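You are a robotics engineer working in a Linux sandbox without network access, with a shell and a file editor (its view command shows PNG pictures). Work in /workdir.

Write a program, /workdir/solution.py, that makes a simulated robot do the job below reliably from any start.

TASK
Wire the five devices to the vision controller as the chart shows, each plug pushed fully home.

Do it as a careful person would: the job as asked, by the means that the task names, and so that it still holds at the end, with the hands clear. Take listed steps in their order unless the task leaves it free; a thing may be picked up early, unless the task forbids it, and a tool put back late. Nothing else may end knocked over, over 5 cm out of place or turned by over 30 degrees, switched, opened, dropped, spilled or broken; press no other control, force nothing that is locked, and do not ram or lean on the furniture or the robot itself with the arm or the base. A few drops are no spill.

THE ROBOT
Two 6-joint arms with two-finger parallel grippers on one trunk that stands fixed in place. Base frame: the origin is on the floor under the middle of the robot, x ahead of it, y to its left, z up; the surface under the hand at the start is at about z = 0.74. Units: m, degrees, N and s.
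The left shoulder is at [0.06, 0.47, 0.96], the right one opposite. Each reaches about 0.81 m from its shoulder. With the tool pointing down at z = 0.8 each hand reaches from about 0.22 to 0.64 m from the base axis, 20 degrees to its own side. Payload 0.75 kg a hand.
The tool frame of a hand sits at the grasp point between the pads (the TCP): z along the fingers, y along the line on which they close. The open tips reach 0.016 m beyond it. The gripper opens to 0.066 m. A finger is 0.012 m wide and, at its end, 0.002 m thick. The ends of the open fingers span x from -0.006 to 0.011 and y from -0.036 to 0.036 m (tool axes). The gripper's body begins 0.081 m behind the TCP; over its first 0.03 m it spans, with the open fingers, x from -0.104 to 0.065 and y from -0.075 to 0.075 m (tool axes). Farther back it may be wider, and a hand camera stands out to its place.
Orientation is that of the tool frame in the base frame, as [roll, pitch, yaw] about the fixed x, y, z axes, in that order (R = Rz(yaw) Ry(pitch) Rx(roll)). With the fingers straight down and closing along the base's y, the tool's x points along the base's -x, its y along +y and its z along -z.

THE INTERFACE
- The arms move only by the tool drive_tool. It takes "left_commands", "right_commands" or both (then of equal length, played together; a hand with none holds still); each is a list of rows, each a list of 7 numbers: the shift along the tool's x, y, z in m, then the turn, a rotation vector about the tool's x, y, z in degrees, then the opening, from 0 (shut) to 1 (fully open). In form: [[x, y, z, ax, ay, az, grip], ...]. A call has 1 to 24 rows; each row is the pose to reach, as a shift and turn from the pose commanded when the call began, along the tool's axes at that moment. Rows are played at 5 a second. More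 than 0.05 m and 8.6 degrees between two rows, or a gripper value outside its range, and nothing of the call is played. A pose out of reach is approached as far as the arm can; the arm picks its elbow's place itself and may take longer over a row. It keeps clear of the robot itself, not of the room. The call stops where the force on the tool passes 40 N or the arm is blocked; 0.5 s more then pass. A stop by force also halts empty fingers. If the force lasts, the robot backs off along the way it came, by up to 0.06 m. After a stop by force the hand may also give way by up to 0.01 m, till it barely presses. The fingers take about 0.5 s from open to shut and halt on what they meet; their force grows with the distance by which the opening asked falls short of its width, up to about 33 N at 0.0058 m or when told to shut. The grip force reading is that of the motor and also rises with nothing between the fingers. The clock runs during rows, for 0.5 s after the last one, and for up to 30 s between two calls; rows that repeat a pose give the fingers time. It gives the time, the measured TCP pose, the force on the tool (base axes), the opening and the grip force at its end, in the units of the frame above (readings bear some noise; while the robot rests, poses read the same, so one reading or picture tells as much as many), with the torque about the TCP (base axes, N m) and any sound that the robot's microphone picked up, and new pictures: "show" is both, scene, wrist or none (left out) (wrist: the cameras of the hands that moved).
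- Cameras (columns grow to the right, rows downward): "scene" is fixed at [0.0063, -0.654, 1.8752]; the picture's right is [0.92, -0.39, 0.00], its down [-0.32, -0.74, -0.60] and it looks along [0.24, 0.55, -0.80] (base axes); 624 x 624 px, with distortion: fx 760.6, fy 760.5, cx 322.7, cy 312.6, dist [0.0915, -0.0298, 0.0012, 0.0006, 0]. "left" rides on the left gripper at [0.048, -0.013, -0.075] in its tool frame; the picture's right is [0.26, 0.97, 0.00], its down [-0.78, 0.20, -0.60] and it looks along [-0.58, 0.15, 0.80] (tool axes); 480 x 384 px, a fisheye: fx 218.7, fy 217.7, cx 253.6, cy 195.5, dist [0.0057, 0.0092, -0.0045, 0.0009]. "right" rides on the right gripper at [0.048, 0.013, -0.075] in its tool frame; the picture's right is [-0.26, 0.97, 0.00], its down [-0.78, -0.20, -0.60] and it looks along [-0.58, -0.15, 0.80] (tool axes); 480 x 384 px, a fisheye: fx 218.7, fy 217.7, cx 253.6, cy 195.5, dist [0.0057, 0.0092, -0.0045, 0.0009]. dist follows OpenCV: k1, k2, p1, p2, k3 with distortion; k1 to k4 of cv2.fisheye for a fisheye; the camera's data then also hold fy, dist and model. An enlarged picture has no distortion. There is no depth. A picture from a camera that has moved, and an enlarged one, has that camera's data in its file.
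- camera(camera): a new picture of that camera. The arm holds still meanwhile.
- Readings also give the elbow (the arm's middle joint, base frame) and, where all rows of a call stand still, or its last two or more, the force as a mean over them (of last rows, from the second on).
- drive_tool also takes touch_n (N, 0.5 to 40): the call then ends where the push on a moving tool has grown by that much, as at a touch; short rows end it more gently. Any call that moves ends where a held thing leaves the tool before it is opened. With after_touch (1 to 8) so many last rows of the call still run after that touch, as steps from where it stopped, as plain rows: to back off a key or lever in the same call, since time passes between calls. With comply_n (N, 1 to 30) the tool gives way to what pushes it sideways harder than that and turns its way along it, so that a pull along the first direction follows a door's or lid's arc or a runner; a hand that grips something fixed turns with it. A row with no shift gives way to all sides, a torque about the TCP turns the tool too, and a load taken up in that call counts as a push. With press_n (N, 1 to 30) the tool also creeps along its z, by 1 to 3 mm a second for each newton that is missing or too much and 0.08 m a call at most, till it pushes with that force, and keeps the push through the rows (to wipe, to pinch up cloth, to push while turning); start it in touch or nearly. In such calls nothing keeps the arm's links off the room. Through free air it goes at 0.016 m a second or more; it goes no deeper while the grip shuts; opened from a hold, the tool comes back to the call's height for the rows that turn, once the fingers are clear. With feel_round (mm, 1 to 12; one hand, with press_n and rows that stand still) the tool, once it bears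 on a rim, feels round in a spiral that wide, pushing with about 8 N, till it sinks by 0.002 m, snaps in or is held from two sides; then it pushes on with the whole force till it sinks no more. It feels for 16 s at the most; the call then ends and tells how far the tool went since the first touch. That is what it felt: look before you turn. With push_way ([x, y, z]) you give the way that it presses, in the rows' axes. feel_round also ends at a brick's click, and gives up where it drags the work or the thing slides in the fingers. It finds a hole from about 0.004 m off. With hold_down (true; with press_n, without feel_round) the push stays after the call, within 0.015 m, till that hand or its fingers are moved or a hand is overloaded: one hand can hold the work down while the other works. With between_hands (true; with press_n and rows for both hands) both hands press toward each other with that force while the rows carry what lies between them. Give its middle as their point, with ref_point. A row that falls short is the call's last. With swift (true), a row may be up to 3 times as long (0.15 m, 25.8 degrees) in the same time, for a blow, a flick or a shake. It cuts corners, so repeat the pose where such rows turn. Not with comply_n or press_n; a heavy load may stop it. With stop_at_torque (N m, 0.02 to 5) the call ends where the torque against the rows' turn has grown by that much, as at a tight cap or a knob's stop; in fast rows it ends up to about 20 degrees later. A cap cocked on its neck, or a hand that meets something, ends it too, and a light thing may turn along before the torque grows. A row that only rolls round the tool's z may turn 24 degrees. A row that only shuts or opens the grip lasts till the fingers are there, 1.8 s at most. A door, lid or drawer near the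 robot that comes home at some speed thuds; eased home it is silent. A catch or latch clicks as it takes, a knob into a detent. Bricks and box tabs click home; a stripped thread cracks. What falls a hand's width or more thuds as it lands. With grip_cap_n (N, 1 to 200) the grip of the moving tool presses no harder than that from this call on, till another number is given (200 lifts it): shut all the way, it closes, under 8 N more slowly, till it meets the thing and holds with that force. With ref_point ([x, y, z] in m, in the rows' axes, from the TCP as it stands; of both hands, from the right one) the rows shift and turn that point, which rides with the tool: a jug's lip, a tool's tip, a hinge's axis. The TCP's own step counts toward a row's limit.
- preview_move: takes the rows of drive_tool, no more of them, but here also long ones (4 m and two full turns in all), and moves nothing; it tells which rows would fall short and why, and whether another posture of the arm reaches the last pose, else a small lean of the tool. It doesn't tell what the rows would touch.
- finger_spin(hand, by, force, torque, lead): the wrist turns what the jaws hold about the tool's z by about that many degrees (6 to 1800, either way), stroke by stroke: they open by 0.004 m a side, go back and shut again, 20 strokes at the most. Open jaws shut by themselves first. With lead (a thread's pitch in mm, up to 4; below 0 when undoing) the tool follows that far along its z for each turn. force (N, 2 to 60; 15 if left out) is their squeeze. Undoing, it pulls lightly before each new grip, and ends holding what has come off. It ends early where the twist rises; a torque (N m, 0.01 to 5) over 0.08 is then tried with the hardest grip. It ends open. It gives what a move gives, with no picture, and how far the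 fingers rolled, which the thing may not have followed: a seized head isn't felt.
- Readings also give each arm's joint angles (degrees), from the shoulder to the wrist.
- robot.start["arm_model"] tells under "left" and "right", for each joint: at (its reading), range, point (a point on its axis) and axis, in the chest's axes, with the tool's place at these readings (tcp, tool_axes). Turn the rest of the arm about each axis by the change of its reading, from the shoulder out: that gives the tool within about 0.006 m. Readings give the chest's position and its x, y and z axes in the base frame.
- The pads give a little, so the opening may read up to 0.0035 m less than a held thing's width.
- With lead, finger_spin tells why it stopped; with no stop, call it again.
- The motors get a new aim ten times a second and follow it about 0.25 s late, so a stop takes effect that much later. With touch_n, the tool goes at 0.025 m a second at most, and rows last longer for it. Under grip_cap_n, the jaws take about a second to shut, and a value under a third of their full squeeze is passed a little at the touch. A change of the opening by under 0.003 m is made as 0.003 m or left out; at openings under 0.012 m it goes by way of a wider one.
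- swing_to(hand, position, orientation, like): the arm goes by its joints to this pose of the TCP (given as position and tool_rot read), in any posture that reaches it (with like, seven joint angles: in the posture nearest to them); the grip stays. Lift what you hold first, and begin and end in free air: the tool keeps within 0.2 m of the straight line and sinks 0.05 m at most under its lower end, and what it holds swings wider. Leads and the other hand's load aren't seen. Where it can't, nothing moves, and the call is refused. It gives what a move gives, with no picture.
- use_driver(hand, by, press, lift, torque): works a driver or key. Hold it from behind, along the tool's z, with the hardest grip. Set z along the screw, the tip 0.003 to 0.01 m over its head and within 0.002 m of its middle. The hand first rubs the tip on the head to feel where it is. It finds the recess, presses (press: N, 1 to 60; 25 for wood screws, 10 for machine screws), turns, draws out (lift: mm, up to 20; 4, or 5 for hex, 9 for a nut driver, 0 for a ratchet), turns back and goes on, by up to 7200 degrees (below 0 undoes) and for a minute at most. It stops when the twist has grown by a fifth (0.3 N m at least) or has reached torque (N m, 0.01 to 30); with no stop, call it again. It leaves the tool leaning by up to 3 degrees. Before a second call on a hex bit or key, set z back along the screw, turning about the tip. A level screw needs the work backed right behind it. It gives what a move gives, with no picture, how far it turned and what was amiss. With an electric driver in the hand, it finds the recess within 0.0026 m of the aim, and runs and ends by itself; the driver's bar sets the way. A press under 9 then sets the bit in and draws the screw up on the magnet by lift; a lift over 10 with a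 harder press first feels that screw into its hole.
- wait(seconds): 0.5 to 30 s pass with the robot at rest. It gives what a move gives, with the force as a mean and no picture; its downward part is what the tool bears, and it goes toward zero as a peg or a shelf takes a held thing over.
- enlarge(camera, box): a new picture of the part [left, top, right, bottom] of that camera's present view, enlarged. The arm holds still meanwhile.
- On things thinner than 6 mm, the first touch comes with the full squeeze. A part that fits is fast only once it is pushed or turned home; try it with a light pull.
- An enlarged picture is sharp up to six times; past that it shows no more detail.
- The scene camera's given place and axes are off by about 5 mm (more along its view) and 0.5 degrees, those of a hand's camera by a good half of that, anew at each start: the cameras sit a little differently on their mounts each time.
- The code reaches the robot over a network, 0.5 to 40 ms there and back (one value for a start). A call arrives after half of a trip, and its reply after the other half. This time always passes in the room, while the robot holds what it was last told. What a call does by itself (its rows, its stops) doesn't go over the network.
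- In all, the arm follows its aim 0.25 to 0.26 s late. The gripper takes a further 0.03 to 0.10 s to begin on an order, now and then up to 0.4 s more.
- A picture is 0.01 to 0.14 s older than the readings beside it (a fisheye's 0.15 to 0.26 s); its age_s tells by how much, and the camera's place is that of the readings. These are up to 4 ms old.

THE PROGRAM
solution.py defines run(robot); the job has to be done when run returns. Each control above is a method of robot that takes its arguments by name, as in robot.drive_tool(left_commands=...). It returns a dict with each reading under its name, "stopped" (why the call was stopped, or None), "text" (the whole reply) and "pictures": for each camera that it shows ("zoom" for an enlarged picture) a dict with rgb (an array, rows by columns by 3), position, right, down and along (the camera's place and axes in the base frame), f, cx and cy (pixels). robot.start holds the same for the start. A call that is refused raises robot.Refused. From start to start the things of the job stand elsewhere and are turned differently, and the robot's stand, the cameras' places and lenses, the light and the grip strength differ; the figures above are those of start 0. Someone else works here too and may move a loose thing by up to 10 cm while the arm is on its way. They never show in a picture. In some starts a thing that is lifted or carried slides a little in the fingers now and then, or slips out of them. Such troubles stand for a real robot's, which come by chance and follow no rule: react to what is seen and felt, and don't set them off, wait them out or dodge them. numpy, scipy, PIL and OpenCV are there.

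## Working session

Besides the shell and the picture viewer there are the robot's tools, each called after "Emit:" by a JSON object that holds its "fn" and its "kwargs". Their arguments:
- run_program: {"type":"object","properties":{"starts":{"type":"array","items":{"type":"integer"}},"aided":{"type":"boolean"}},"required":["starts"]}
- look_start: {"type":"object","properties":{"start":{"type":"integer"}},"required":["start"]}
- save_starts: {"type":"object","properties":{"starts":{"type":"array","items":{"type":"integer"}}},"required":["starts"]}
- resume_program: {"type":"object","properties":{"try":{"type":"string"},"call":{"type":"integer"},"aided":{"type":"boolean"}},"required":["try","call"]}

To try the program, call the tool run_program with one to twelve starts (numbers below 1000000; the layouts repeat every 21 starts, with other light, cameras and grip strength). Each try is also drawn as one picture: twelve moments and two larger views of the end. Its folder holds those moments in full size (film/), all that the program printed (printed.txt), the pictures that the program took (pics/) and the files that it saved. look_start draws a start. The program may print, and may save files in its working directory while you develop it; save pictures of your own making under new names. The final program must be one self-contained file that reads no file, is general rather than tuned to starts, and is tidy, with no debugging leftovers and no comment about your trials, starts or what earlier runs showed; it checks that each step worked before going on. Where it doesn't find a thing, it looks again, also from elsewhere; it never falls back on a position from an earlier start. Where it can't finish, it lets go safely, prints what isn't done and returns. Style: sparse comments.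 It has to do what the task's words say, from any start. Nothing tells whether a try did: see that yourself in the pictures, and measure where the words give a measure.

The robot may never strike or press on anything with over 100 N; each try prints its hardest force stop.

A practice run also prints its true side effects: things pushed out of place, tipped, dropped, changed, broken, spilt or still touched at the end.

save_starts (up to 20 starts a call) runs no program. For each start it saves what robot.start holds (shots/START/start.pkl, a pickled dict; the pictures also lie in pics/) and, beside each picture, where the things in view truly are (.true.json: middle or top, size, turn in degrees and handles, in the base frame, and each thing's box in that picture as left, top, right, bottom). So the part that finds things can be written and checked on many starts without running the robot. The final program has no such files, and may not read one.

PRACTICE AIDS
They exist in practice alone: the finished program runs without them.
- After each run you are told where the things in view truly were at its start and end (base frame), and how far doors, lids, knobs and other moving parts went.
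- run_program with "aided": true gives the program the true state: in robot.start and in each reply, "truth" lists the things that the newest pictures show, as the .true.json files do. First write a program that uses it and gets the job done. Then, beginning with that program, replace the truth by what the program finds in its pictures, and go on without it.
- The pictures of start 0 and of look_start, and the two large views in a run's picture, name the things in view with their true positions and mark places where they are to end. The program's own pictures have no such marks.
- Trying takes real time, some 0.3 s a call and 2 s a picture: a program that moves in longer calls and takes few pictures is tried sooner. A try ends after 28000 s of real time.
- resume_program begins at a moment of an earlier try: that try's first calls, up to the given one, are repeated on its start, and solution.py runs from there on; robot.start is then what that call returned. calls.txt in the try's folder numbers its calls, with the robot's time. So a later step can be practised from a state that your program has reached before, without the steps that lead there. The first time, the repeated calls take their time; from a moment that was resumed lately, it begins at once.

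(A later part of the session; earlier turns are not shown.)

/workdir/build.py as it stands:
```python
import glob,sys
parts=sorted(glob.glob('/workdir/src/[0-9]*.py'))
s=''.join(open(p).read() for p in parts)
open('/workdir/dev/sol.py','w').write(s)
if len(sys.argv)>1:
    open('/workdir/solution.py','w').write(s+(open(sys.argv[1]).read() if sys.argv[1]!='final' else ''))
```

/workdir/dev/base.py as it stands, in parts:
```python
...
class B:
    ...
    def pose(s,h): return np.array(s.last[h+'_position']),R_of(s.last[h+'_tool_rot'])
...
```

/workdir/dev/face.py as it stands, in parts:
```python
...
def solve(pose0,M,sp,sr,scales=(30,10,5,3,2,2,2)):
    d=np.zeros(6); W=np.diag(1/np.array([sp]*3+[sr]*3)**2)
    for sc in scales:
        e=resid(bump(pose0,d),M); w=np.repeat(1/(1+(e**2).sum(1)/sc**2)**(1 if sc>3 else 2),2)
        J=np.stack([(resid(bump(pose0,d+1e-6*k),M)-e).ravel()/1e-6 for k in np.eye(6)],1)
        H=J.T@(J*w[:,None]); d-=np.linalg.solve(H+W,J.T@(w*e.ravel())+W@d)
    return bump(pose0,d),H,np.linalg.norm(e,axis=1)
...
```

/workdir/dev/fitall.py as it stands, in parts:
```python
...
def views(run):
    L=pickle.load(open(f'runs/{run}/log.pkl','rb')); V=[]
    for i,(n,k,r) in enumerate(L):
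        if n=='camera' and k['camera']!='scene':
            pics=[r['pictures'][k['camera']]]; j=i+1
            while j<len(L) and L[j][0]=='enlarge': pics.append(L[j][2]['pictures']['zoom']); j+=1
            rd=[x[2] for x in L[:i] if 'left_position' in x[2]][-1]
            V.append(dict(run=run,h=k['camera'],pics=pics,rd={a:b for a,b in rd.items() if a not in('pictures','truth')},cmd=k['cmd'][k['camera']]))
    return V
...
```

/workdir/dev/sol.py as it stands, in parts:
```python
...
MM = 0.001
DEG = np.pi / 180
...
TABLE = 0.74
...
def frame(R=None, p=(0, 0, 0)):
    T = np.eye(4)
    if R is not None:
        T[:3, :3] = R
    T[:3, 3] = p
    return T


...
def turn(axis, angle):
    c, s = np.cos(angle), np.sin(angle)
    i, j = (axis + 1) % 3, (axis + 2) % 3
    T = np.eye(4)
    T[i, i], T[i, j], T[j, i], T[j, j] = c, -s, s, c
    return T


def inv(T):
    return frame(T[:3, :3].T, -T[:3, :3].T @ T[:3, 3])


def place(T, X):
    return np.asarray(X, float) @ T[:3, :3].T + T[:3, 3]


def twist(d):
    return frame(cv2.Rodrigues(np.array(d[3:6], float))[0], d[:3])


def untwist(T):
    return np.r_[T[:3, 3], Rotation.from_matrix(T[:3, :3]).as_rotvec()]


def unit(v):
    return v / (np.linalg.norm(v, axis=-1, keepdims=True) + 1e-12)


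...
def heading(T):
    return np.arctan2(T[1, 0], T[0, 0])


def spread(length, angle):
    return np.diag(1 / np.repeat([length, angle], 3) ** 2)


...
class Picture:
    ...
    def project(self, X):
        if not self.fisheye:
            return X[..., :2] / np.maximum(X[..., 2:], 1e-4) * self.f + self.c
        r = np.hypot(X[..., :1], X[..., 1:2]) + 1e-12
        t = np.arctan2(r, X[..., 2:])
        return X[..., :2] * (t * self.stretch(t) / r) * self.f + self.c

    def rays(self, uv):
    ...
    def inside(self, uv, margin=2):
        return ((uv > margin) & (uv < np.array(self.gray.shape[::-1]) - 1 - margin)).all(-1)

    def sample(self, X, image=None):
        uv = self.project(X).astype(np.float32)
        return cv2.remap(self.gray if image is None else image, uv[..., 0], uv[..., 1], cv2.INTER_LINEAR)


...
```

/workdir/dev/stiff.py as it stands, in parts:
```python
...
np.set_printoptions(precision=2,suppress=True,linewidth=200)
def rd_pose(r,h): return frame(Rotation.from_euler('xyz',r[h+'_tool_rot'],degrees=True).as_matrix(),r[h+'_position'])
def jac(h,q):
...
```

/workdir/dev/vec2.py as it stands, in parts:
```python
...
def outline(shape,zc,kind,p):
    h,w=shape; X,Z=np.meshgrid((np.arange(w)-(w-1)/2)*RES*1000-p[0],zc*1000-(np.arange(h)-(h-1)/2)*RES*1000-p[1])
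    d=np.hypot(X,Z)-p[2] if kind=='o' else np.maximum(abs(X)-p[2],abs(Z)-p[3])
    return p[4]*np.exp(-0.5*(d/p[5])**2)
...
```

View /workdir/view/a.png

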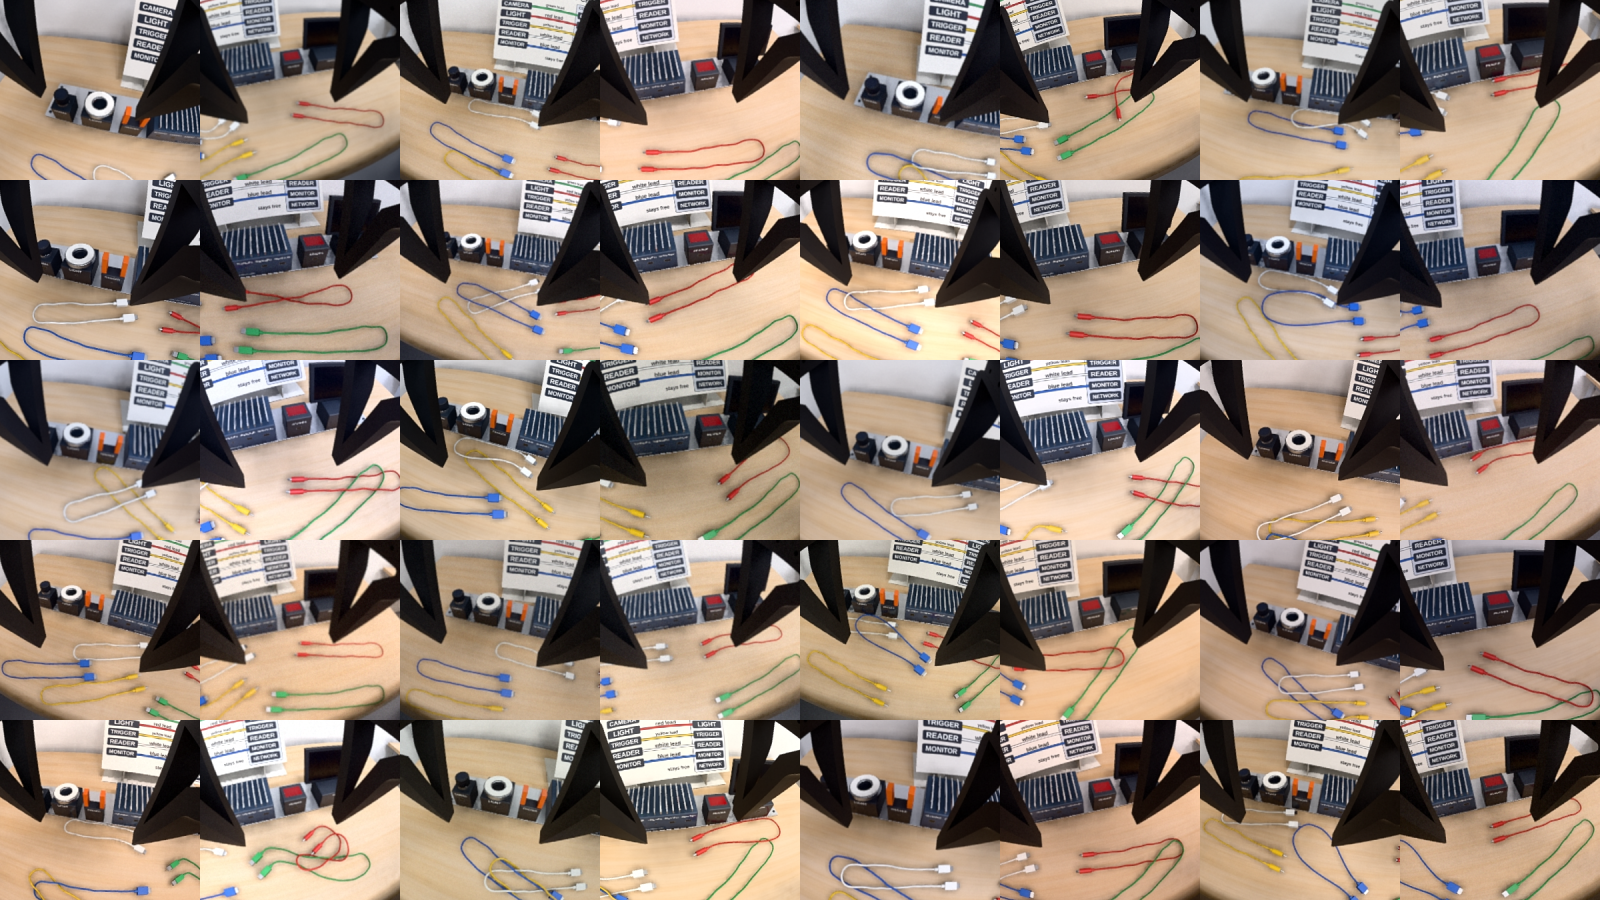

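```bash
cd /workdir; cat > src/30_plugs.py <<'E'


# ---------------------------------------------------------------- plugs in pictures
# Plug frame: origin at the middle of the body's front, x along the nose, y across its width.

class Kind:
    def __init__(self, colour, device, width, height, length, nose, boot, round_body=False):
        self.colour, self.device, self.round = colour, device, round_body
        self.width, self.height, self.length = width * MM, height * MM, length * MM
        self.nose, self.boot = np.array(nose) * MM, np.array(boot) * MM
        self.tip = self.nose[0]
        self.middle = np.array([-self.length / 2, 0, 0])
        self.build()

    def build(self):
        L, r = self.length, self.width / 2
        if self.round:
            self.body = rings((0, r - 0.6 * MM), (-0.6 * MM, r), (-L + 0.9 * MM, r), (-L, r - 0.9 * MM))
            n, s = self.nose[0], self.nose[1] / 2
            self.pin = rings((0, s), (n - 2 * MM, s), (n, s - 1.0 * MM))
        else:
            self.body = rounded_box(np.array([L, self.width, self.height]) / 2, 1.3 * MM) + self.middle
            n, half = self.nose[0], self.nose[1:] / 2
            self.pin = np.array([[x, a * (half[0] - c), b * (half[1] - c)] for x, c in ((0, 0), (n - 2 * MM, 0), (n, 1.2 * MM))
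                                 for a in (-1, 1) for b in (-1, 1)])
        end, r = -L - self.boot[0], self.boot[1] / 2
        self.sleeve = rings((-L, r), (end + 1.2 * MM, r), (end, r - 1.2 * MM))
        self.stub = rings((end, 2.3 * MM), (end - 12 * MM, 2.3 * MM))


def rings(*sections):
    a = np.arange(32) * np.pi / 16
    return np.concatenate([np.c_[np.full(32, x), r * np.cos(a), r * np.sin(a)] for x, r in sections])


def rounded_box(half, radius):
    signs = np.array([[a, b, c] for a in (-1, 1) for b in (-1, 1) for c in (-1, 1)])
    ways = unit(np.array([[a, b, c] for a in range(3) for b in range(3) for c in range(3) if max(a, b, c) == 2], float))
    return (signs[:, None] * (half - radius + radius * ways)).reshape(-1, 3)


KINDS = {k.colour: k for k in (
    Kind('green', 'CAMERA', 15, 14, 28, (13, 11.7, 8), (8, 7.5)),
    Kind('red', 'LIGHT', 13, 13, 30, (10, 5.5, 5.5), (8, 7.5), True),
    Kind('yellow', 'TRIGGER', 13, 13, 30, (14, 3.5, 3.5), (8, 7.5), True),
    Kind('white', 'READER', 18, 12, 28, (9, 12, 4.5), (8, 7.5)),
    Kind('blue', 'MONITOR', 21, 12, 28, (9, 14, 4.5), (8, 7.5)),
)}


def ramp(x, low, high):
    return np.clip((x - low) / (high - low), 0, 1)


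def likeness(rgb, colour, wood):
    """How much each pixel looks like that colour, 0 to 1; wood is the table's colour in the same camera."""
    r, g, b = np.moveaxis(rgb.astype(np.float32), -1, 0)
    top = np.maximum(r, np.maximum(g, b))
    scale = top + 0.5 * wood[1]
    if colour == 'dark':
        return ramp(top / wood[0], 0.5, 0.3)
    if colour == 'white':
        warmth = (wood[0] - wood[2]) / (wood[0] + 0.5 * wood[1])
        return (ramp((r - b) / scale, 0.72 * warmth, 0.45 * warmth) * ramp((top - np.minimum(r, g)) / scale, 0.2, 0.14)
                * ramp(top / wood[1], 0.35, 0.55))
    if colour == 'red':
        return ramp((r - g - np.maximum(g - b, 0)) / scale, 0.1, 0.24)
    if colour == 'yellow':
        return ramp((g - b - np.abs(r - g)) / scale, 0.1, 0.22)
    if colour == 'green':
        return ramp((g - np.maximum(r, b)) / scale, 0.02, 0.12)
    return ramp((b - r) / scale, 0.22, 0.34) * ramp((b - g) / scale, 0.03, 0.1)


def hull(pic, T, solid):
    X = place(T, solid)
    order = cv2.convexHull((X[:, :2] / np.maximum(X[:, 2:], 1e-3) * 1000).astype(np.float32), returnPoints=False)[:, 0]
    return solid[order], pic.project(X[order])


def covered(uv, polygon, margin):
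    edge = np.roll(polygon, -1, 0) - polygon
    normal = unit(np.c_[edge[:, 1], -edge[:, 0]])
    return ((uv[:, None] - polygon) * normal).sum(-1).max(1) < margin


def silhouette(pic, T, solids, covers=(), spacing=6.0):
    """Points along the outline of convex solids, with their pixels and outward normals."""
    hulls = [hull(pic, T, s) for s in solids]
    points = []
    for i, (X, uv) in enumerate(hulls):
        edge = np.roll(uv, -1, 0) - uv
        along = np.r_[0, np.cumsum(np.linalg.norm(edge, axis=1) + 1e-9)]
        at = np.linspace(0, along[-1], int(np.clip(along[-1] / spacing, 12, 300)), endpoint=False)
        k = np.searchsorted(along, at, 'right') - 1
        P = X[k] + ((at - along[k]) / np.diff(along)[k])[:, None] * (np.roll(X, -1, 0) - X)[k]
        pixel = pic.project(place(T, P))
        keep = pic.inside(pixel, 4)
        for polygon in [h[1] for j, h in enumerate(hulls) if j != i] + list(covers):
            keep &= ~covered(pixel, polygon, 2.0)
        points.append(np.c_[P, pixel, unit(np.c_[edge[k, 1], -edge[k, 0]]), np.full(len(k), i)][keep])
    points = np.concatenate(points)
    return points[:, :3], points[:, 3:5], points[:, 5:7], points[:, 7].astype(int)


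def find_edges(pic, uv, normal, reach, like):
    """How far out along each normal the colour ends, and how clearly."""
    n, side = int(reach) + 5, np.c_[-normal[:, 1], normal[:, 0]]
    line = uv[:, None] + np.arange(-n, n + 1)[:, None] * normal[:, None]
    rgb = 0
    for s in (-1, 0, 1):
        at = (line + s * side[:, None]).astype(np.float32)
        rgb = rgb + cv2.remap(pic.rgb, at[..., 0], at[..., 1], cv2.INTER_LINEAR, borderMode=cv2.BORDER_REPLICATE) / np.float32(3)
    total = np.cumsum(like(rgb), 1)
    k = np.arange(5, 2 * n - 4)
    step = (total[:, k - 1] - total[:, k - 5] - total[:, k + 4] + total[:, k]) / 4
    rows = np.arange(len(uv))
    best = (step - 0.2 * np.abs(k - n) / n).argmax(1)
    slope = np.linalg.norm(np.gradient(rgb, axis=1), axis=-1)
    near = k[best][:, None] + np.arange(-2, 3)
    peak = near[rows, slope[rows[:, None], near].argmax(1)]
    a, b, c = (slope[rows, peak + i] for i in (-1, 0, 1))
    return peak - n + np.clip(0.5 * (a - c) / np.minimum(a - 2 * b + c, -1e-6), -1, 1), step[rows, best]


def fit_outline(pic, guess, prior, outline, like, reaches):
    """Pose in the camera at which outline(T) lies on the picture's edges, its information and its share of hits."""
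    d, info, share = np.zeros(6), np.zeros((6, 6)), 0.0
    for reach in reaches:
        X, uv, normal, _ = outline(guess @ twist(d))
        if len(X) < 8:
            return guess, np.zeros((6, 6)), 0.0
        offset, clear = find_edges(pic, uv, normal, reach, like)
        target, sigma = uv + offset[:, None] * normal, max(1.0, reach / 4)

        def error(d):
            return ((pic.project(place(guess @ twist(d), X)) - target) * normal).sum(1)

        for scale in (3 * sigma, 1.5 * sigma, sigma):
            e = error(d)
            J = np.stack([error(d + k * 1e-6) - e for k in np.eye(6)], 1) / 1e-6
            w = ramp(clear, 0.15, 0.5) / (1 + (e / (2 * scale)) ** 2) ** 2 / (2.5 * sigma) ** 2
            info = J.T @ (J * w[:, None])
            d = d - np.linalg.solve(info + prior, J.T @ (w * e) + prior @ d)
        share = np.mean((np.abs(error(d)) < 2.0) & (clear > 0.3))
    return guess @ twist(d), info, share


def plug_outline(pic, kind, covers=()):
    return lambda T: silhouette(pic, T, [kind.body, kind.sleeve], [hull(pic, T, kind.stub)[1], *covers])


def table_grid(low, high, step, z):
    X, Y = np.meshgrid(np.arange(low[0], high[0], step), np.arange(low[1], high[1], step))
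    return np.stack([X, Y, np.full_like(X, z)], -1)


def best_lie(like, grid, kind, eye, step=MM):
    """Scores of the plug's shape on a map of its colour, at the best place for each heading."""
    middle = grid[grid.shape[0] // 2, grid.shape[1] // 2]
    slant = (middle - eye)[:2] / (eye - middle)[2]
    n, lies = int(0.044 / step), []
    for yaw in np.arange(36) * 10 * DEG:
        def paint(*solids):
            image = np.zeros((2 * n + 1, 2 * n + 1), np.uint8)
            for solid in solids:
                P = place(turn(2, yaw), solid - kind.middle)
                cv2.fillConvexPoly(image, cv2.convexHull(np.int32(((P[:, :2] + P[:, 2:] * slant) / step + n) * 16)), 1, shift=4)
            return image
        body, whole = paint(kind.body), paint(kind.body, kind.sleeve, kind.stub)
        tail = whole - body
        free = paint(kind.pin) if kind.colour == 'white' else 0 * body
        rim = cv2.dilate(paint(kind.body, kind.sleeve, kind.pin), np.ones((7, 7), np.uint8)) & ~cv2.dilate(whole | free, np.ones((3, 3), np.uint8)) & 1
        shape = 0.7 * body / body.sum() + 0.3 * tail / max(tail.sum(), 1) - 0.8 * rim / rim.sum()
        score = cv2.matchTemplate(like, shape.astype(np.float32), cv2.TM_CCORR)
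        j, i = np.unravel_index(score.argmax(), score.shape)
        lies.append((float(score[j, i]), frame(None, grid[j + n, i + n]) @ turn(2, yaw) @ frame(None, -kind.middle)))
    return lies


def spot_plugs(pic, camera, kind, wood, low, high, step=MM):
    """Plugs of this kind that lie on the table between low and high: (score, pose), best first."""
    view, z = inv(camera), TABLE + kind.height / 2

    def colour_map(grid):
        X = place(view, grid)
        return likeness(pic.sample(X, pic.rgb), kind.colour, wood) * (X[..., 2] > 0.01)

    grid = table_grid(low, high, step, z)
    depth = cv2.distanceTransform((colour_map(grid) > 0.5).astype(np.uint8), cv2.DIST_L2, 5) * step
    found = []
    for _ in range(8):
        j, i = np.unravel_index(depth.argmax(), depth.shape)
        if depth[j, i] < 4.6 * MM:
            break
        cv2.circle(depth, (int(i), int(j)), int(0.017 / step), 0, -1)
        near = table_grid(grid[j, i] - 0.058, grid[j, i] + 0.0585, step, z)
        score, T = max(best_lie(colour_map(near).astype(np.float32), near, kind, camera[:3, 3]), key=lambda lie: lie[0])
        if score > 0.45:
            found.append((score, T))
    found.sort(key=lambda f: -f[0])
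    return [f for i, f in enumerate(found) if all(apart(f[1], g[1], kind) > 0.011 for g in found[:i])]


def apart(A, B, kind):
    return np.linalg.norm(place(A, kind.middle)[:2] - place(B, kind.middle)[:2])
E
python3 build.py; cat > dev/util.py <<'E'
import sys; sys.path.insert(0,'/workdir/dev')
import pickle,time
from sol import *
np.set_printoptions(precision=2,suppress=True,linewidth=200)
U=np.repeat([1000,1/DEG],3)
def overlay(pic,T,solids,col=(255,0,255),im=None,s=1):
    if im is None: im=cv2.resize(pic.rgb,None,fx=s,fy=s,interpolation=cv2.INTER_CUBIC)
    for S in solids:
        uv=hull(pic,T,S)[1]; cv2.polylines(im,[np.int32(((uv+0.5)*s-0.5)*16)],True,col,1,cv2.LINE_AA,4)
    return im
def montage(ims,n,path='/workdir/view/a.png',w=None,rot=True):
    h0=max(i.shape[0] for i in ims); w0=max(i.shape[1] for i in ims)
    ims=[np.pad(i[::-1,::-1] if rot else i,((0,h0-i.shape[0]),(0,w0-i.shape[1]),(0,0))) for i in ims]
    while len(ims)%n: ims.append(0*ims[0])
    im=np.vstack([np.hstack(ims[i:i+n]) for i in range(0,len(ims),n)])
    if w: im=cv2.resize(im,None,fx=w/im.shape[1],fy=w/im.shape[1],interpolation=cv2.INTER_AREA)
    cv2.imwrite(path,im[...,::-1])
def rd_pose(r,h): return frame(Rotation.from_euler('xyz',r[h+'_tool_rot'],degrees=True).as_matrix(),r[h+'_position'])
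E
cat > dev/t1.py <<'E'
from util import *
L=pickle.load(open('runs/006_start0/log.pkl','rb')); ims=[]; out=[]
for i,c in ((6,'blue'),(9,'blue'),(13,'blue'),(16,'white'),(20,'white'),(23,'white'),(27,'yellow'),(30,'yellow'),(34,'yellow'),(54,'green'),(60,'green'),(63,'yellow')):
    pic=Picture(L[i][2]['pictures']['zoom']); K=KINDS[c]; wood=np.median(pic.rgb.reshape(-1,3),0)*1.1; cam=pic.pose.copy(); cam[2,3]+=-0.005 if i<50 else 0.0
    a=cam[:3,:3]@pic.rays(np.array([240,240.])); c0=cam[:3,3]+a*(0.746-cam[2,3])/a[2]
    t=time.time(); F=spot_plugs(pic,cam,K,wood,c0-0.08,c0+0.08); t1=time.time()-t
    im=None
    for s,T in F[:1]:
        G=inv(cam)@T; im=overlay(pic,G,[K.body],(0,255,255))
        T2,H,sh=fit_outline(pic,G,spread(0.02,0.2),plug_outline(pic,K),lambda v:likeness(v,c,wood),(20,12,6,4,3)); overlay(pic,T2,[K.body,K.sleeve,K.pin],im=im)
        print(i,c,len(F),round(s,2),round(sh,2),untwist(inv(G)@T2)*U,np.sqrt(np.diag(np.linalg.inv(H+spread(0.02,0.2))))*U,round(t1,2),round(time.time()-t,2)); out.append((i,c,T2,wood))
    ims.append(pic.rgb if im is None else im)
montage(ims,4,w=1600); pickle.dump(out,open('dev/t1.pkl','wb'))
E
python3 dev/t1.py
```

```text
Traceback (most recent call last):
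  File "/workdir/dev/t1.py", line 4, in <module>
    pic=Picture(L[i][2]['pictures']['zoom']); K=KINDS[c]; wood=np.median(pic.rgb.reshape(-1,3),0)*1.1; cam=pic.pose.copy(); cam[2,3]+=-0.005 if i<50 else 0.0
                ~~~~~~~~~~~~~~~~~~~^^^^^^^^
KeyError: 'zoom'
```

View /workdir/view/a.png

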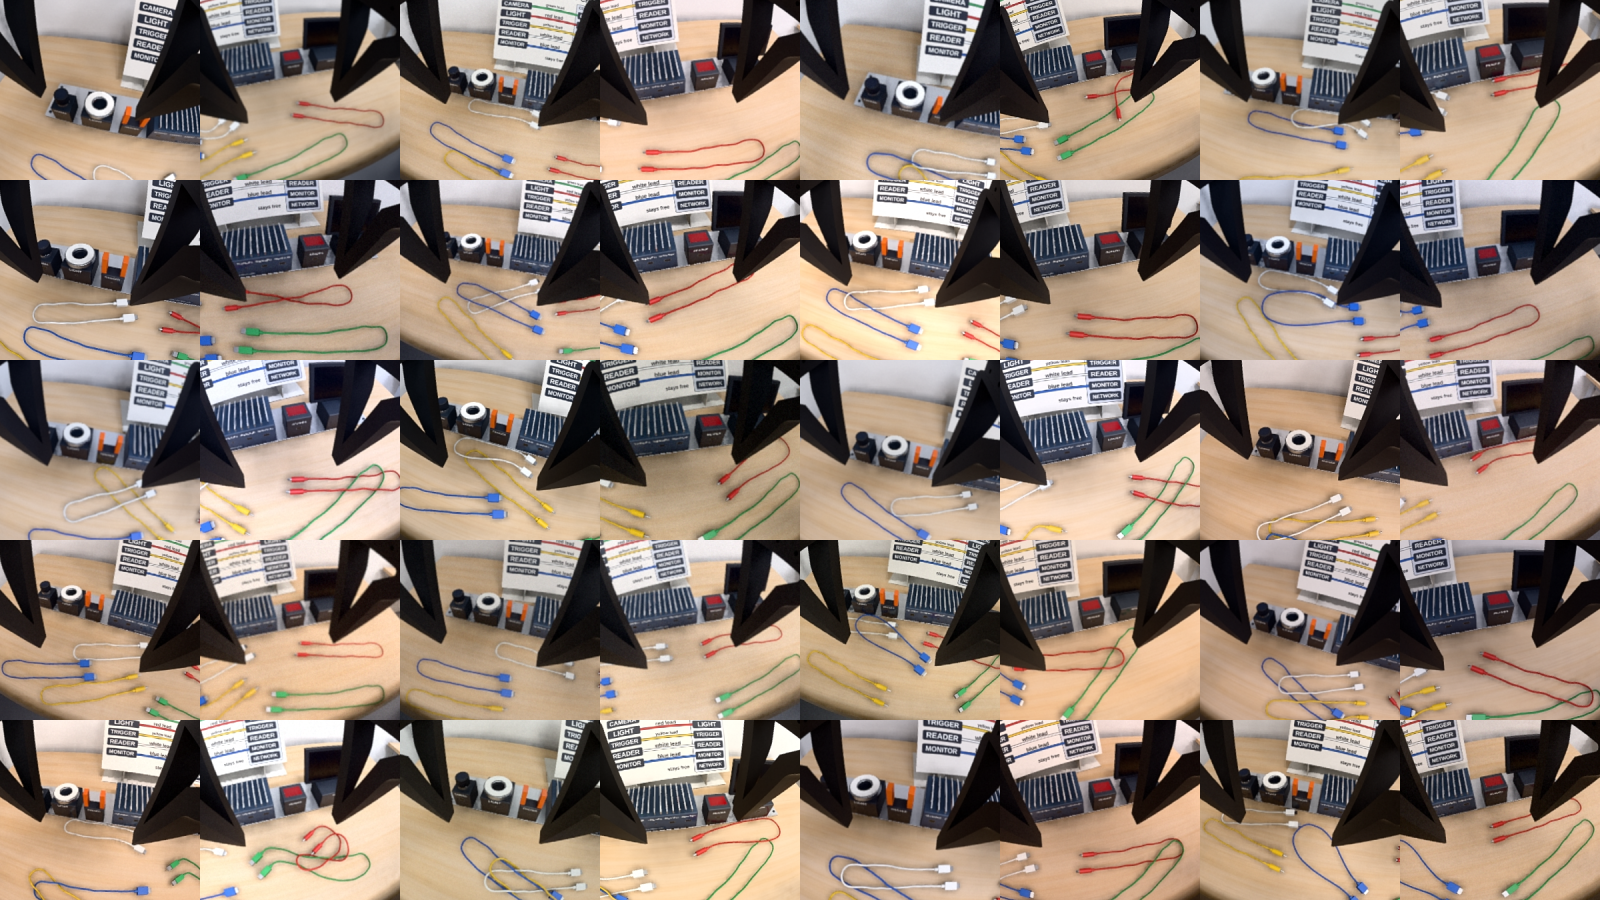

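```bash
cd /workdir; cat runs/006_start0/pics/009_zoom.json; echo; cat >> dev/util.py <<'E'
import json,glob
def load(run,n):
    f=glob.glob(f'/workdir/runs/{run}/pics/{n:03d}_*.png')[0]; d=json.load(open(f[:-3]+'json')); d['rgb']=cv2.imread(f)[...,::-1]
    return Picture(d)
E
sed -i "s/pic=Picture(L\[i\]\[2\]\['pictures'\]\['zoom'\])/pic=load('006_start0',i)/" dev/t1.py; python3 dev/t1.py
```

```text
{"position": [0.2555, 0.2406, 0.8459], "right": [0.5833, 0.8101, -0.0602], "down": [0.5433, -0.3338, 0.7703], "along": [0.6039, -0.482, -0.6347], "f": 623.9, "cx": 245.7, "cy": 469.5, "age_s": 0.17}
6 blue 1 0.92 0.98 [-1.6   0.1   0.49 -0.02 -1.92  0.83] [0.44 0.14 0.46 1.38 2.43 0.51] 0.6 0.62
9 blue 2 0.88 0.94 [-0.55  0.67 -0.75 -2.77 -0.61  0.66] [0.18 0.38 0.66 2.35 1.7  1.05] 0.4 0.42
13 blue 2 0.85 0.93 [-0.47  2.13 -2.81 -1.21  2.74  2.53] [0.21 0.33 0.68 4.49 1.74 1.05] 0.39 0.41
16 white 1 0.93 0.89 [-1.55 -1.23 -0.75 -1.41  1.02 -2.74] [0.45 0.13 0.57 1.45 2.08 0.49] 0.39 0.41
20 white 2 0.92 0.9 [-1.74 -1.12 -1.38 -0.49  1.1  -2.41] [0.16 0.37 0.65 4.08 1.9  1.18] 0.59 0.61
23 white 2 0.9 0.87 [-0.31 -0.97 -1.02 -0.67  1.28 -2.53] [0.18 0.5  0.85 4.46 2.12 1.26] 0.59 0.61
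27 yellow 2 0.9 1.0 [-1.59  0.75  0.34 -0.99  0.3   0.91] [0.44 0.14 0.43 7.51 1.56 0.38] 0.58 0.6
30 yellow 2 0.84 1.0 [-0.91  1.09 -0.96  0.01  1.39  1.59] [0.18 0.47 0.72 9.3  2.92 1.9 ] 0.8 0.82
34 yellow 2 0.89 0.96 [ 1.36  0.44 -0.42  0.85  0.97  1.35] [ 0.23  0.71  1.25 10.56  3.15  1.77] 0.6 0.63
54 green 2 0.79 1.0 [  6.02   0.25 -10.69  -4.62  -1.63   2.84] [1.06 0.18 1.02 1.46 3.86 0.66] 0.61 0.64
60 green 2 0.81 1.0 [  6.15   0.44 -10.03  -5.52  -1.69   2.37] [0.98 0.19 0.98 1.35 3.77 0.66] 0.62 0.65
63 yellow 2 0.84 1.0 [ 0.78  1.39 -5.91  2.11 -0.25  0.38] [ 0.22  0.21  1.28 10.    3.62  0.54] 0.63 0.66
```

View /workdir/view/a.png

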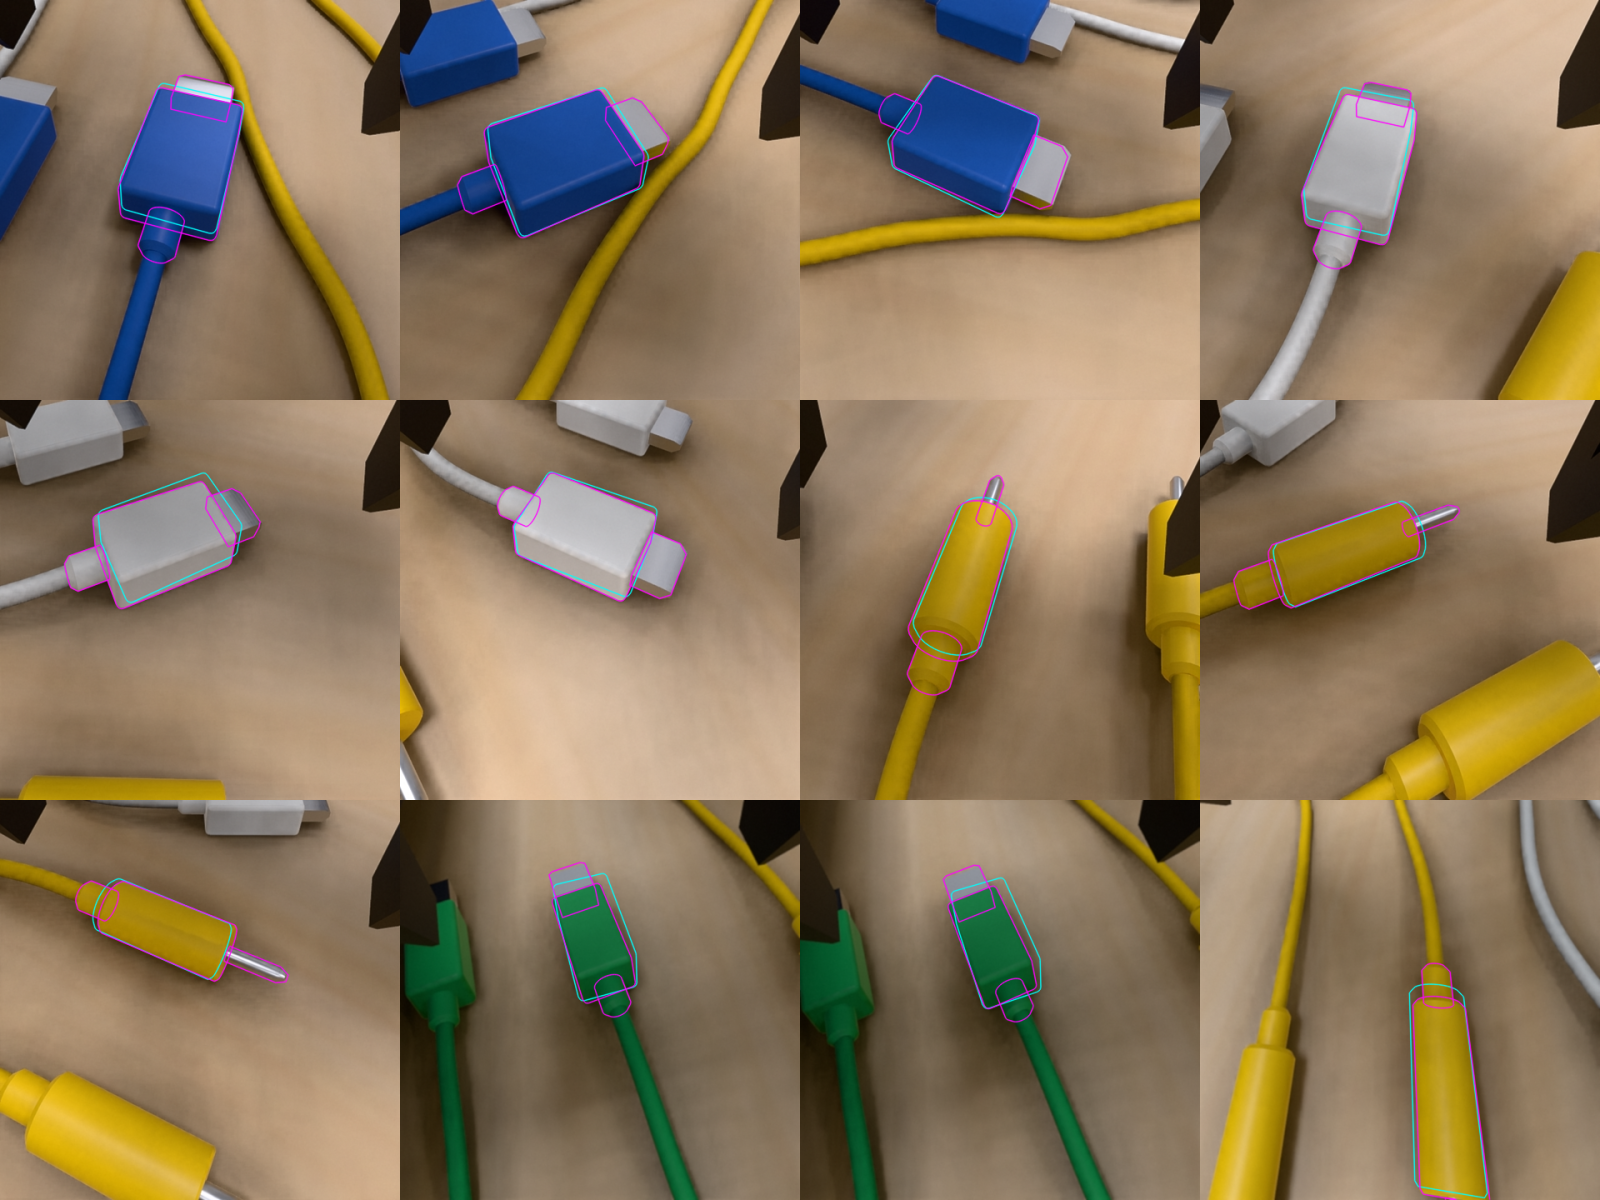

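```bash
cd /workdir; cat > dev/t2.py <<'E'
from util import *
L=pickle.load(open('runs/006_start0/log.pkl','rb'))
print([(i,n,k.get('box'),r.get('left_width'),r.get('right_width')) for i,(n,k,r) in enumerate(L) if 36<i<52 or i>70])
ims=[]
for n in (39,42,45,49,75,78,82,85):
    p=load('006_start0',n); ims.append((255*(p.rgb/255.)**0.5).astype(np.uint8))
montage(ims,4,w=1600)
E
python3 dev/t2.py
```

```text
[(37, 'drive_tool', None, 0.0198, 0.0659), (38, 'camera', None, None, None), (39, 'enlarge', [190, 110, 310, 230], None, None), (40, 'drive_tool', None, 0.0, 0.0659), (41, 'camera', None, None, None), (42, 'enlarge', [190, 110, 310, 230], None, None), (43, 'drive_tool', None, 0.0659, 0.0659), (44, 'drive_tool', None, 0.0659, 0.0659), (45, 'camera', None, None, None), (46, 'enlarge', [183, 57, 323, 197], None, None), (47, 'drive_tool', None, 0.0659, 0.0659), (48, 'camera', None, None, None), (49, 'enlarge', [184, 59, 324, 199], None, None), (50, 'drive_tool', None, 0.0659, 0.0659), (51, 'camera', None, None, None), (71, 'enlarge', [190, 110, 310, 230], None, None), (72, 'drive_tool', None, 0.0659, 0.0), (73, 'camera', None, None, None), (74, 'enlarge', [190, 110, 310, 230], None, None), (75, 'drive_tool', None, 0.0659, 0.0659)]
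```

View /workdir/view/a.png

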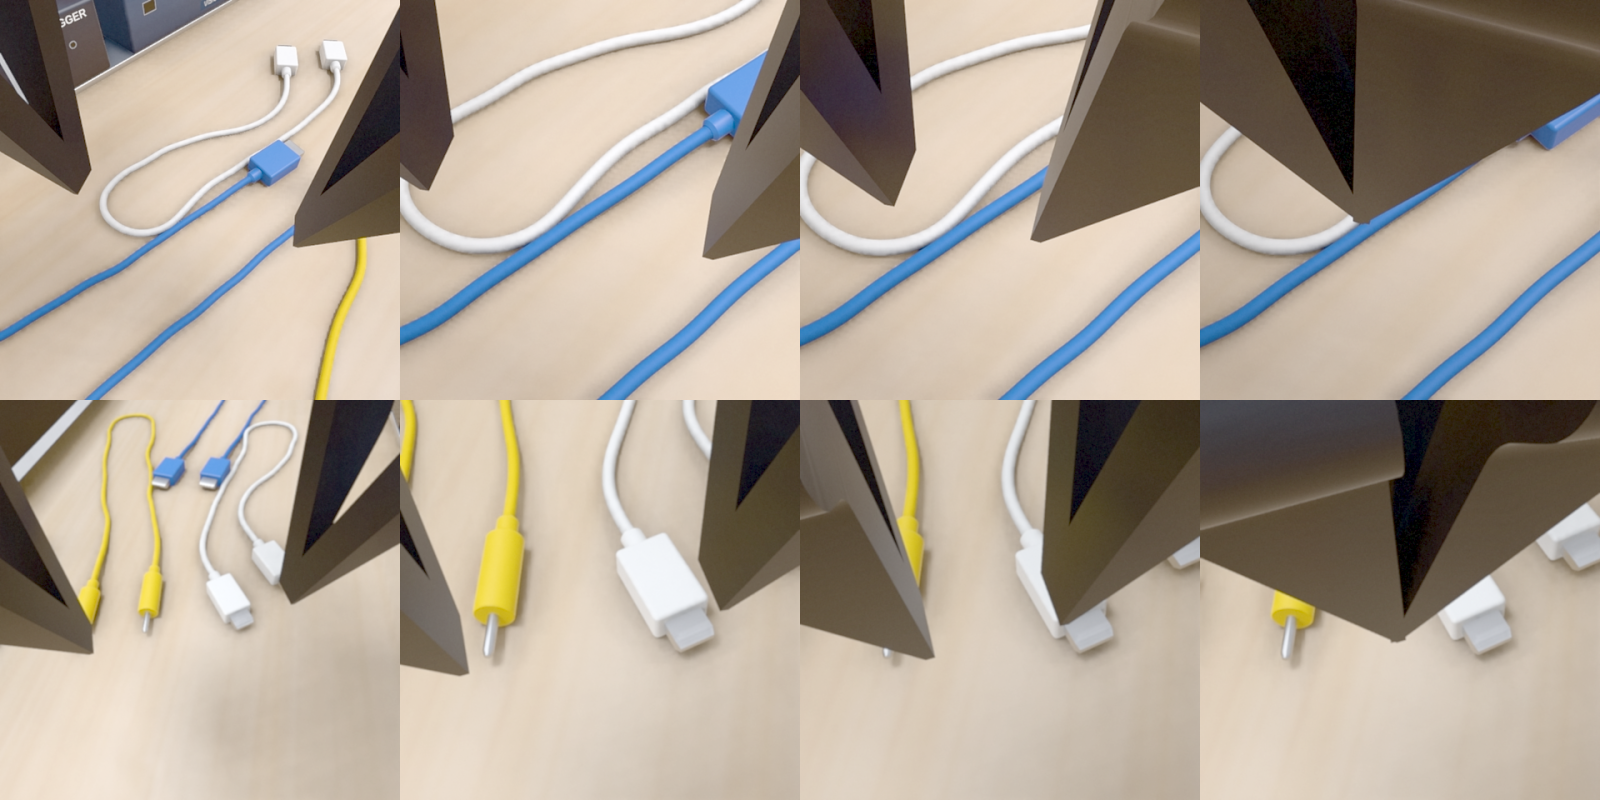

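```bash
cd /workdir; cat > dev/t3.py <<'E'
from util import *
L=pickle.load(open('runs/006_start0/log.pkl','rb'))
V=[]; rd=None
for n,k,r in L:
    if 'left_position' in r: rd=r
    if n=='enlarge' and k['box'][2]-k['box'][0] in(120,200):
        h=k['camera']; p=Picture(r['pictures']['zoom']); V.append((p,inv(rd_pose(rd,h))@p.pose,rd[h+'_width'],('006',h)))
for s in range(20):
    st=pickle.load(open(f'shots/{s}/start.pkl','rb'))
    for h in HANDS:
        p=Picture(st['pictures'][h]); V.append((p,inv(rd_pose(st,h))@p.pose,st[h+'_width'],(s,h)))
keys=list(dict.fromkeys(v[3] for v in V)); print(len(V),len(keys))
def fingers(x,g):
    xr0,xf0,z0,z1,t0,xr1,xf1,t1,t2,yi,gap=x*MM
    F=np.array([[xr0,0,z0],[xr0,t0,z0],[xf0,0,z1],[xf0,t0,z1],[xr1,yi,-.03],[xr1,t1,-.03],[xf1,yi,-.03],[xf1,t2,-.03]])+[0,g/2+gap,0]
    return [F,F*[1,-1,1]]
x=np.array([9,-5,16,16,1.5,16,-22,16,16,0,0.]); D=np.zeros((len(keys),6)); NX=len(x)
for it,reach in enumerate((30,30,20,12,8,5,4,3,3)):
    n=NX+6*len(keys); H=np.zeros((n,n)); gr=np.zeros(n); ee=[]
    for p,M,g,key in V:
        a=keys.index(key); T=inv(M@twist(D[a])); S=fingers(x,g)
        X,uv,nr,part=silhouette(p,T,S,spacing=4 if p.fisheye else 8); ok=X[:,2]>-0.022; X,uv,nr,part=X[ok],uv[ok],nr[ok],part[ok]
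        wood=np.array([190,160,120.]); off,cl=find_edges(p,uv,nr,max(3,reach/3) if p.fisheye else reach,lambda v:likeness(v,'dark',wood)); tg=uv+off[:,None]*nr
        # barycentric weights on the two nearest collinear vertices
        Wt=np.zeros((len(X),8))
        for i,(P,k) in enumerate(zip(X,part)):
            A=S[k]; d=np.linalg.norm(A-P,axis=1); E=d[:,None]+d-np.linalg.norm(A[:,None]-A,axis=2)+np.eye(8); u,v=np.unravel_index(E.argmin(),E.shape); Wt[i,u]=d[v]/(d[u]+d[v]); Wt[i,v]=1-Wt[i,u]
        def err(x,d):
            S=np.array(fingers(x,g)); return ((p.project(place(inv(M@twist(d)),np.einsum('ij,ijk->ik',Wt,S[part])))-tg)*nr).sum(1)
        e=err(x,D[a]); J=np.array([err(x+1e-3*k,D[a])-e for k in np.eye(NX)]+[(err(x,D[a]+1e-6*k)-e)*1e3 for k in np.eye(6)]).T*1e3
        w=ramp(cl,0.2,0.5)/(1+(e/max(1,reach/2))**2)**2/4; idx=list(range(NX))+list(range(NX+6*a,NX+6*a+6)); H[np.ix_(idx,idx)]+=J.T@(J*w[:,None]); gr[idx]+=J.T@(w*e); ee+=list(abs(e[cl>0.5]))
    pr=np.r_[np.full(NX,0.01),np.tile(np.diag(spread(0.002,0.3*DEG)),len(keys))]; H+=np.diag(pr); gr[NX:]+=pr[NX:]*D.ravel()
    d=-np.linalg.solve(H,gr); x+=d[:NX]; D+=d[NX:].reshape(-1,6); print(np.median(ee),x)
print(D[:2]*U); print((D*U)[2::2].mean(0),(D*U)[3::2].mean(0),(D*U)[2:].std(0))
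true=np.array([untwist(M@twist(D[keys.index(key)])) for p,M,g,key in V[-40:]])*U; print(true[::2].mean(0),true[::2].std(0),true[1::2].mean(0),true[1::2].std(0))
montage([overlay(p,inv(M@twist(D[keys.index(key)])),fingers(x,g)) for p,M,g,key in V[:8]],4,w=1600)
E
python3 dev/t3.py
```

```text
46 42
4.102096665650416 [  8.8   -0.49  15.56  14.44   0.32  18.42 -20.41  17.22  16.     1.17  -0.41]
1.599952787160721 [  8.23  -1.36  17.22  17.97  -0.76  18.39 -19.54  17.67  16.     2.01   0.3 ]
1.0090419608168275 [  8.08  -1.85  16.57  16.75  -0.37  18.75 -18.24  16.64  16.     2.68   0.35]
0.4967612326145351 [  8.24  -1.82  16.13  16.32  -0.36  18.63 -17.21  16.92  16.     2.97   0.31]
0.28786823153493474 [  8.37  -1.74  15.79  15.85  -0.42  18.4  -16.78  17.51  16.     3.13   0.32]
0.21078319847583854 [  8.4   -1.72  15.58  15.61  -0.6   18.12 -16.75  18.02  16.     3.13   0.49]
0.18318840116263282 [  8.34  -1.8   15.63  15.59  -0.71  17.96 -17.01  18.29  16.     3.2    0.63]
0.16735725104806018 [  8.24  -1.83  15.65  15.58  -1.01  17.87 -17.18  18.22  16.     3.01   0.95]
0.16231280565262338 [  8.09  -1.88  15.69  15.58  -1.39  17.87 -17.39  17.83  16.     2.73   1.35]
[[-2.37 -4.44  1.85  0.23  0.02 -0.15]
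 [-0.56 -1.42 -5.05 -0.09  0.18  0.19]]
[ 0.51  0.38  0.02  0.01  0.05 -0.06] [ 0.1  -0.04  0.22  0.01 -0.01  0.12] [1.56 1.91 2.76 0.07 0.08 0.13]
[ 47.87 -12.28 -74.43 -31.17 -23.96  72.37] [2.12 1.78 2.82 0.1  0.07 0.09] [ 48.08  12.93 -75.44 -25.71 -33.36 100.9 ] [2.11 1.36 2.07 0.09 0.1  0.09]
```

```bash
cd /workdir; sed -i 's/x=np.array(\[9,-5,16,16,1.5,16,-22,16,16,0,0.\])/x=np.array([8.3,-1.8,15.6,15.6,1.2,18,-17,19,16,3.3,-0.1])/; s/enumerate((30,30,20,12,8,5,4,3,3))/enumerate((30,30,20,12,8,5,4,3,3,3,3,3))/; s/np.full(NX,0.01)/np.full(NX,0.01 if it>2 else 1e6)/' dev/t3.py; python3 dev/t3.py
```

```text
46 42
3.679860085248881 [  8.3  -1.8  15.6  15.6   1.2  18.  -17.   19.   16.    3.3  -0.1]
0.5326429456472279 [  8.3  -1.8  15.6  15.6   1.2  18.  -17.   19.   16.    3.3  -0.1]
0.35560396313666437 [  8.3  -1.8  15.6  15.6   1.2  18.  -17.   19.   16.    3.3  -0.1]
0.278796166181572 [  8.22  -1.76  15.65  16.11   1.11  18.34 -17.28  18.07  16.     3.71  -0.03]
0.22859911620617313 [  8.18  -1.74  15.59  15.86   1.27  18.28 -17.64  18.13  16.     4.1   -0.05]
0.20076537132262623 [  8.04  -1.83  15.76  15.71   1.53  18.11 -18.    18.48  16.     4.34  -0.02]
0.17586596310138614 [  7.92  -1.93  15.91  15.75   1.72  17.97 -18.15  18.74  16.     4.43   0.03]
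0.16202032566066127 [  7.86  -1.98  15.97  15.74   1.86  17.86 -18.16  19.01  16.     4.45   0.05]
0.15764089673755047 [  7.81  -2.02  16.02  15.74   1.95  17.77 -18.09  19.3   16.     4.41   0.06]
0.1480356007814363 [  7.76  -2.06  16.08  15.74   2.01  17.68 -18.04  19.58  16.     4.37   0.08]
0.14503273367883585 [  7.72  -2.11  16.15  15.78   2.01  17.68 -18.15  19.65  16.     4.38   0.1 ]
0.1407942622899887 [  7.69  -2.14  16.21  15.79   2.01  17.67 -18.19  19.68  16.     4.38   0.12]
[[-2.2  -4.67  1.43  0.09 -0.1   0.01]
 [-0.19 -0.73 -5.69  0.23  0.01  0.16]]
[ 0.46  0.37  0.02 -0.    0.05 -0.04] [ 0.14 -0.06  0.25 -0.   -0.01  0.09] [1.57 1.92 2.82 0.07 0.08 0.12]
[ 47.86 -12.33 -74.41 -31.18 -23.97  72.39] [2.15 1.82 2.85 0.1  0.07 0.09] [ 48.07  12.97 -75.4  -25.72 -33.37 100.87] [2.14 1.41 2.17 0.09 0.1  0.09]
```

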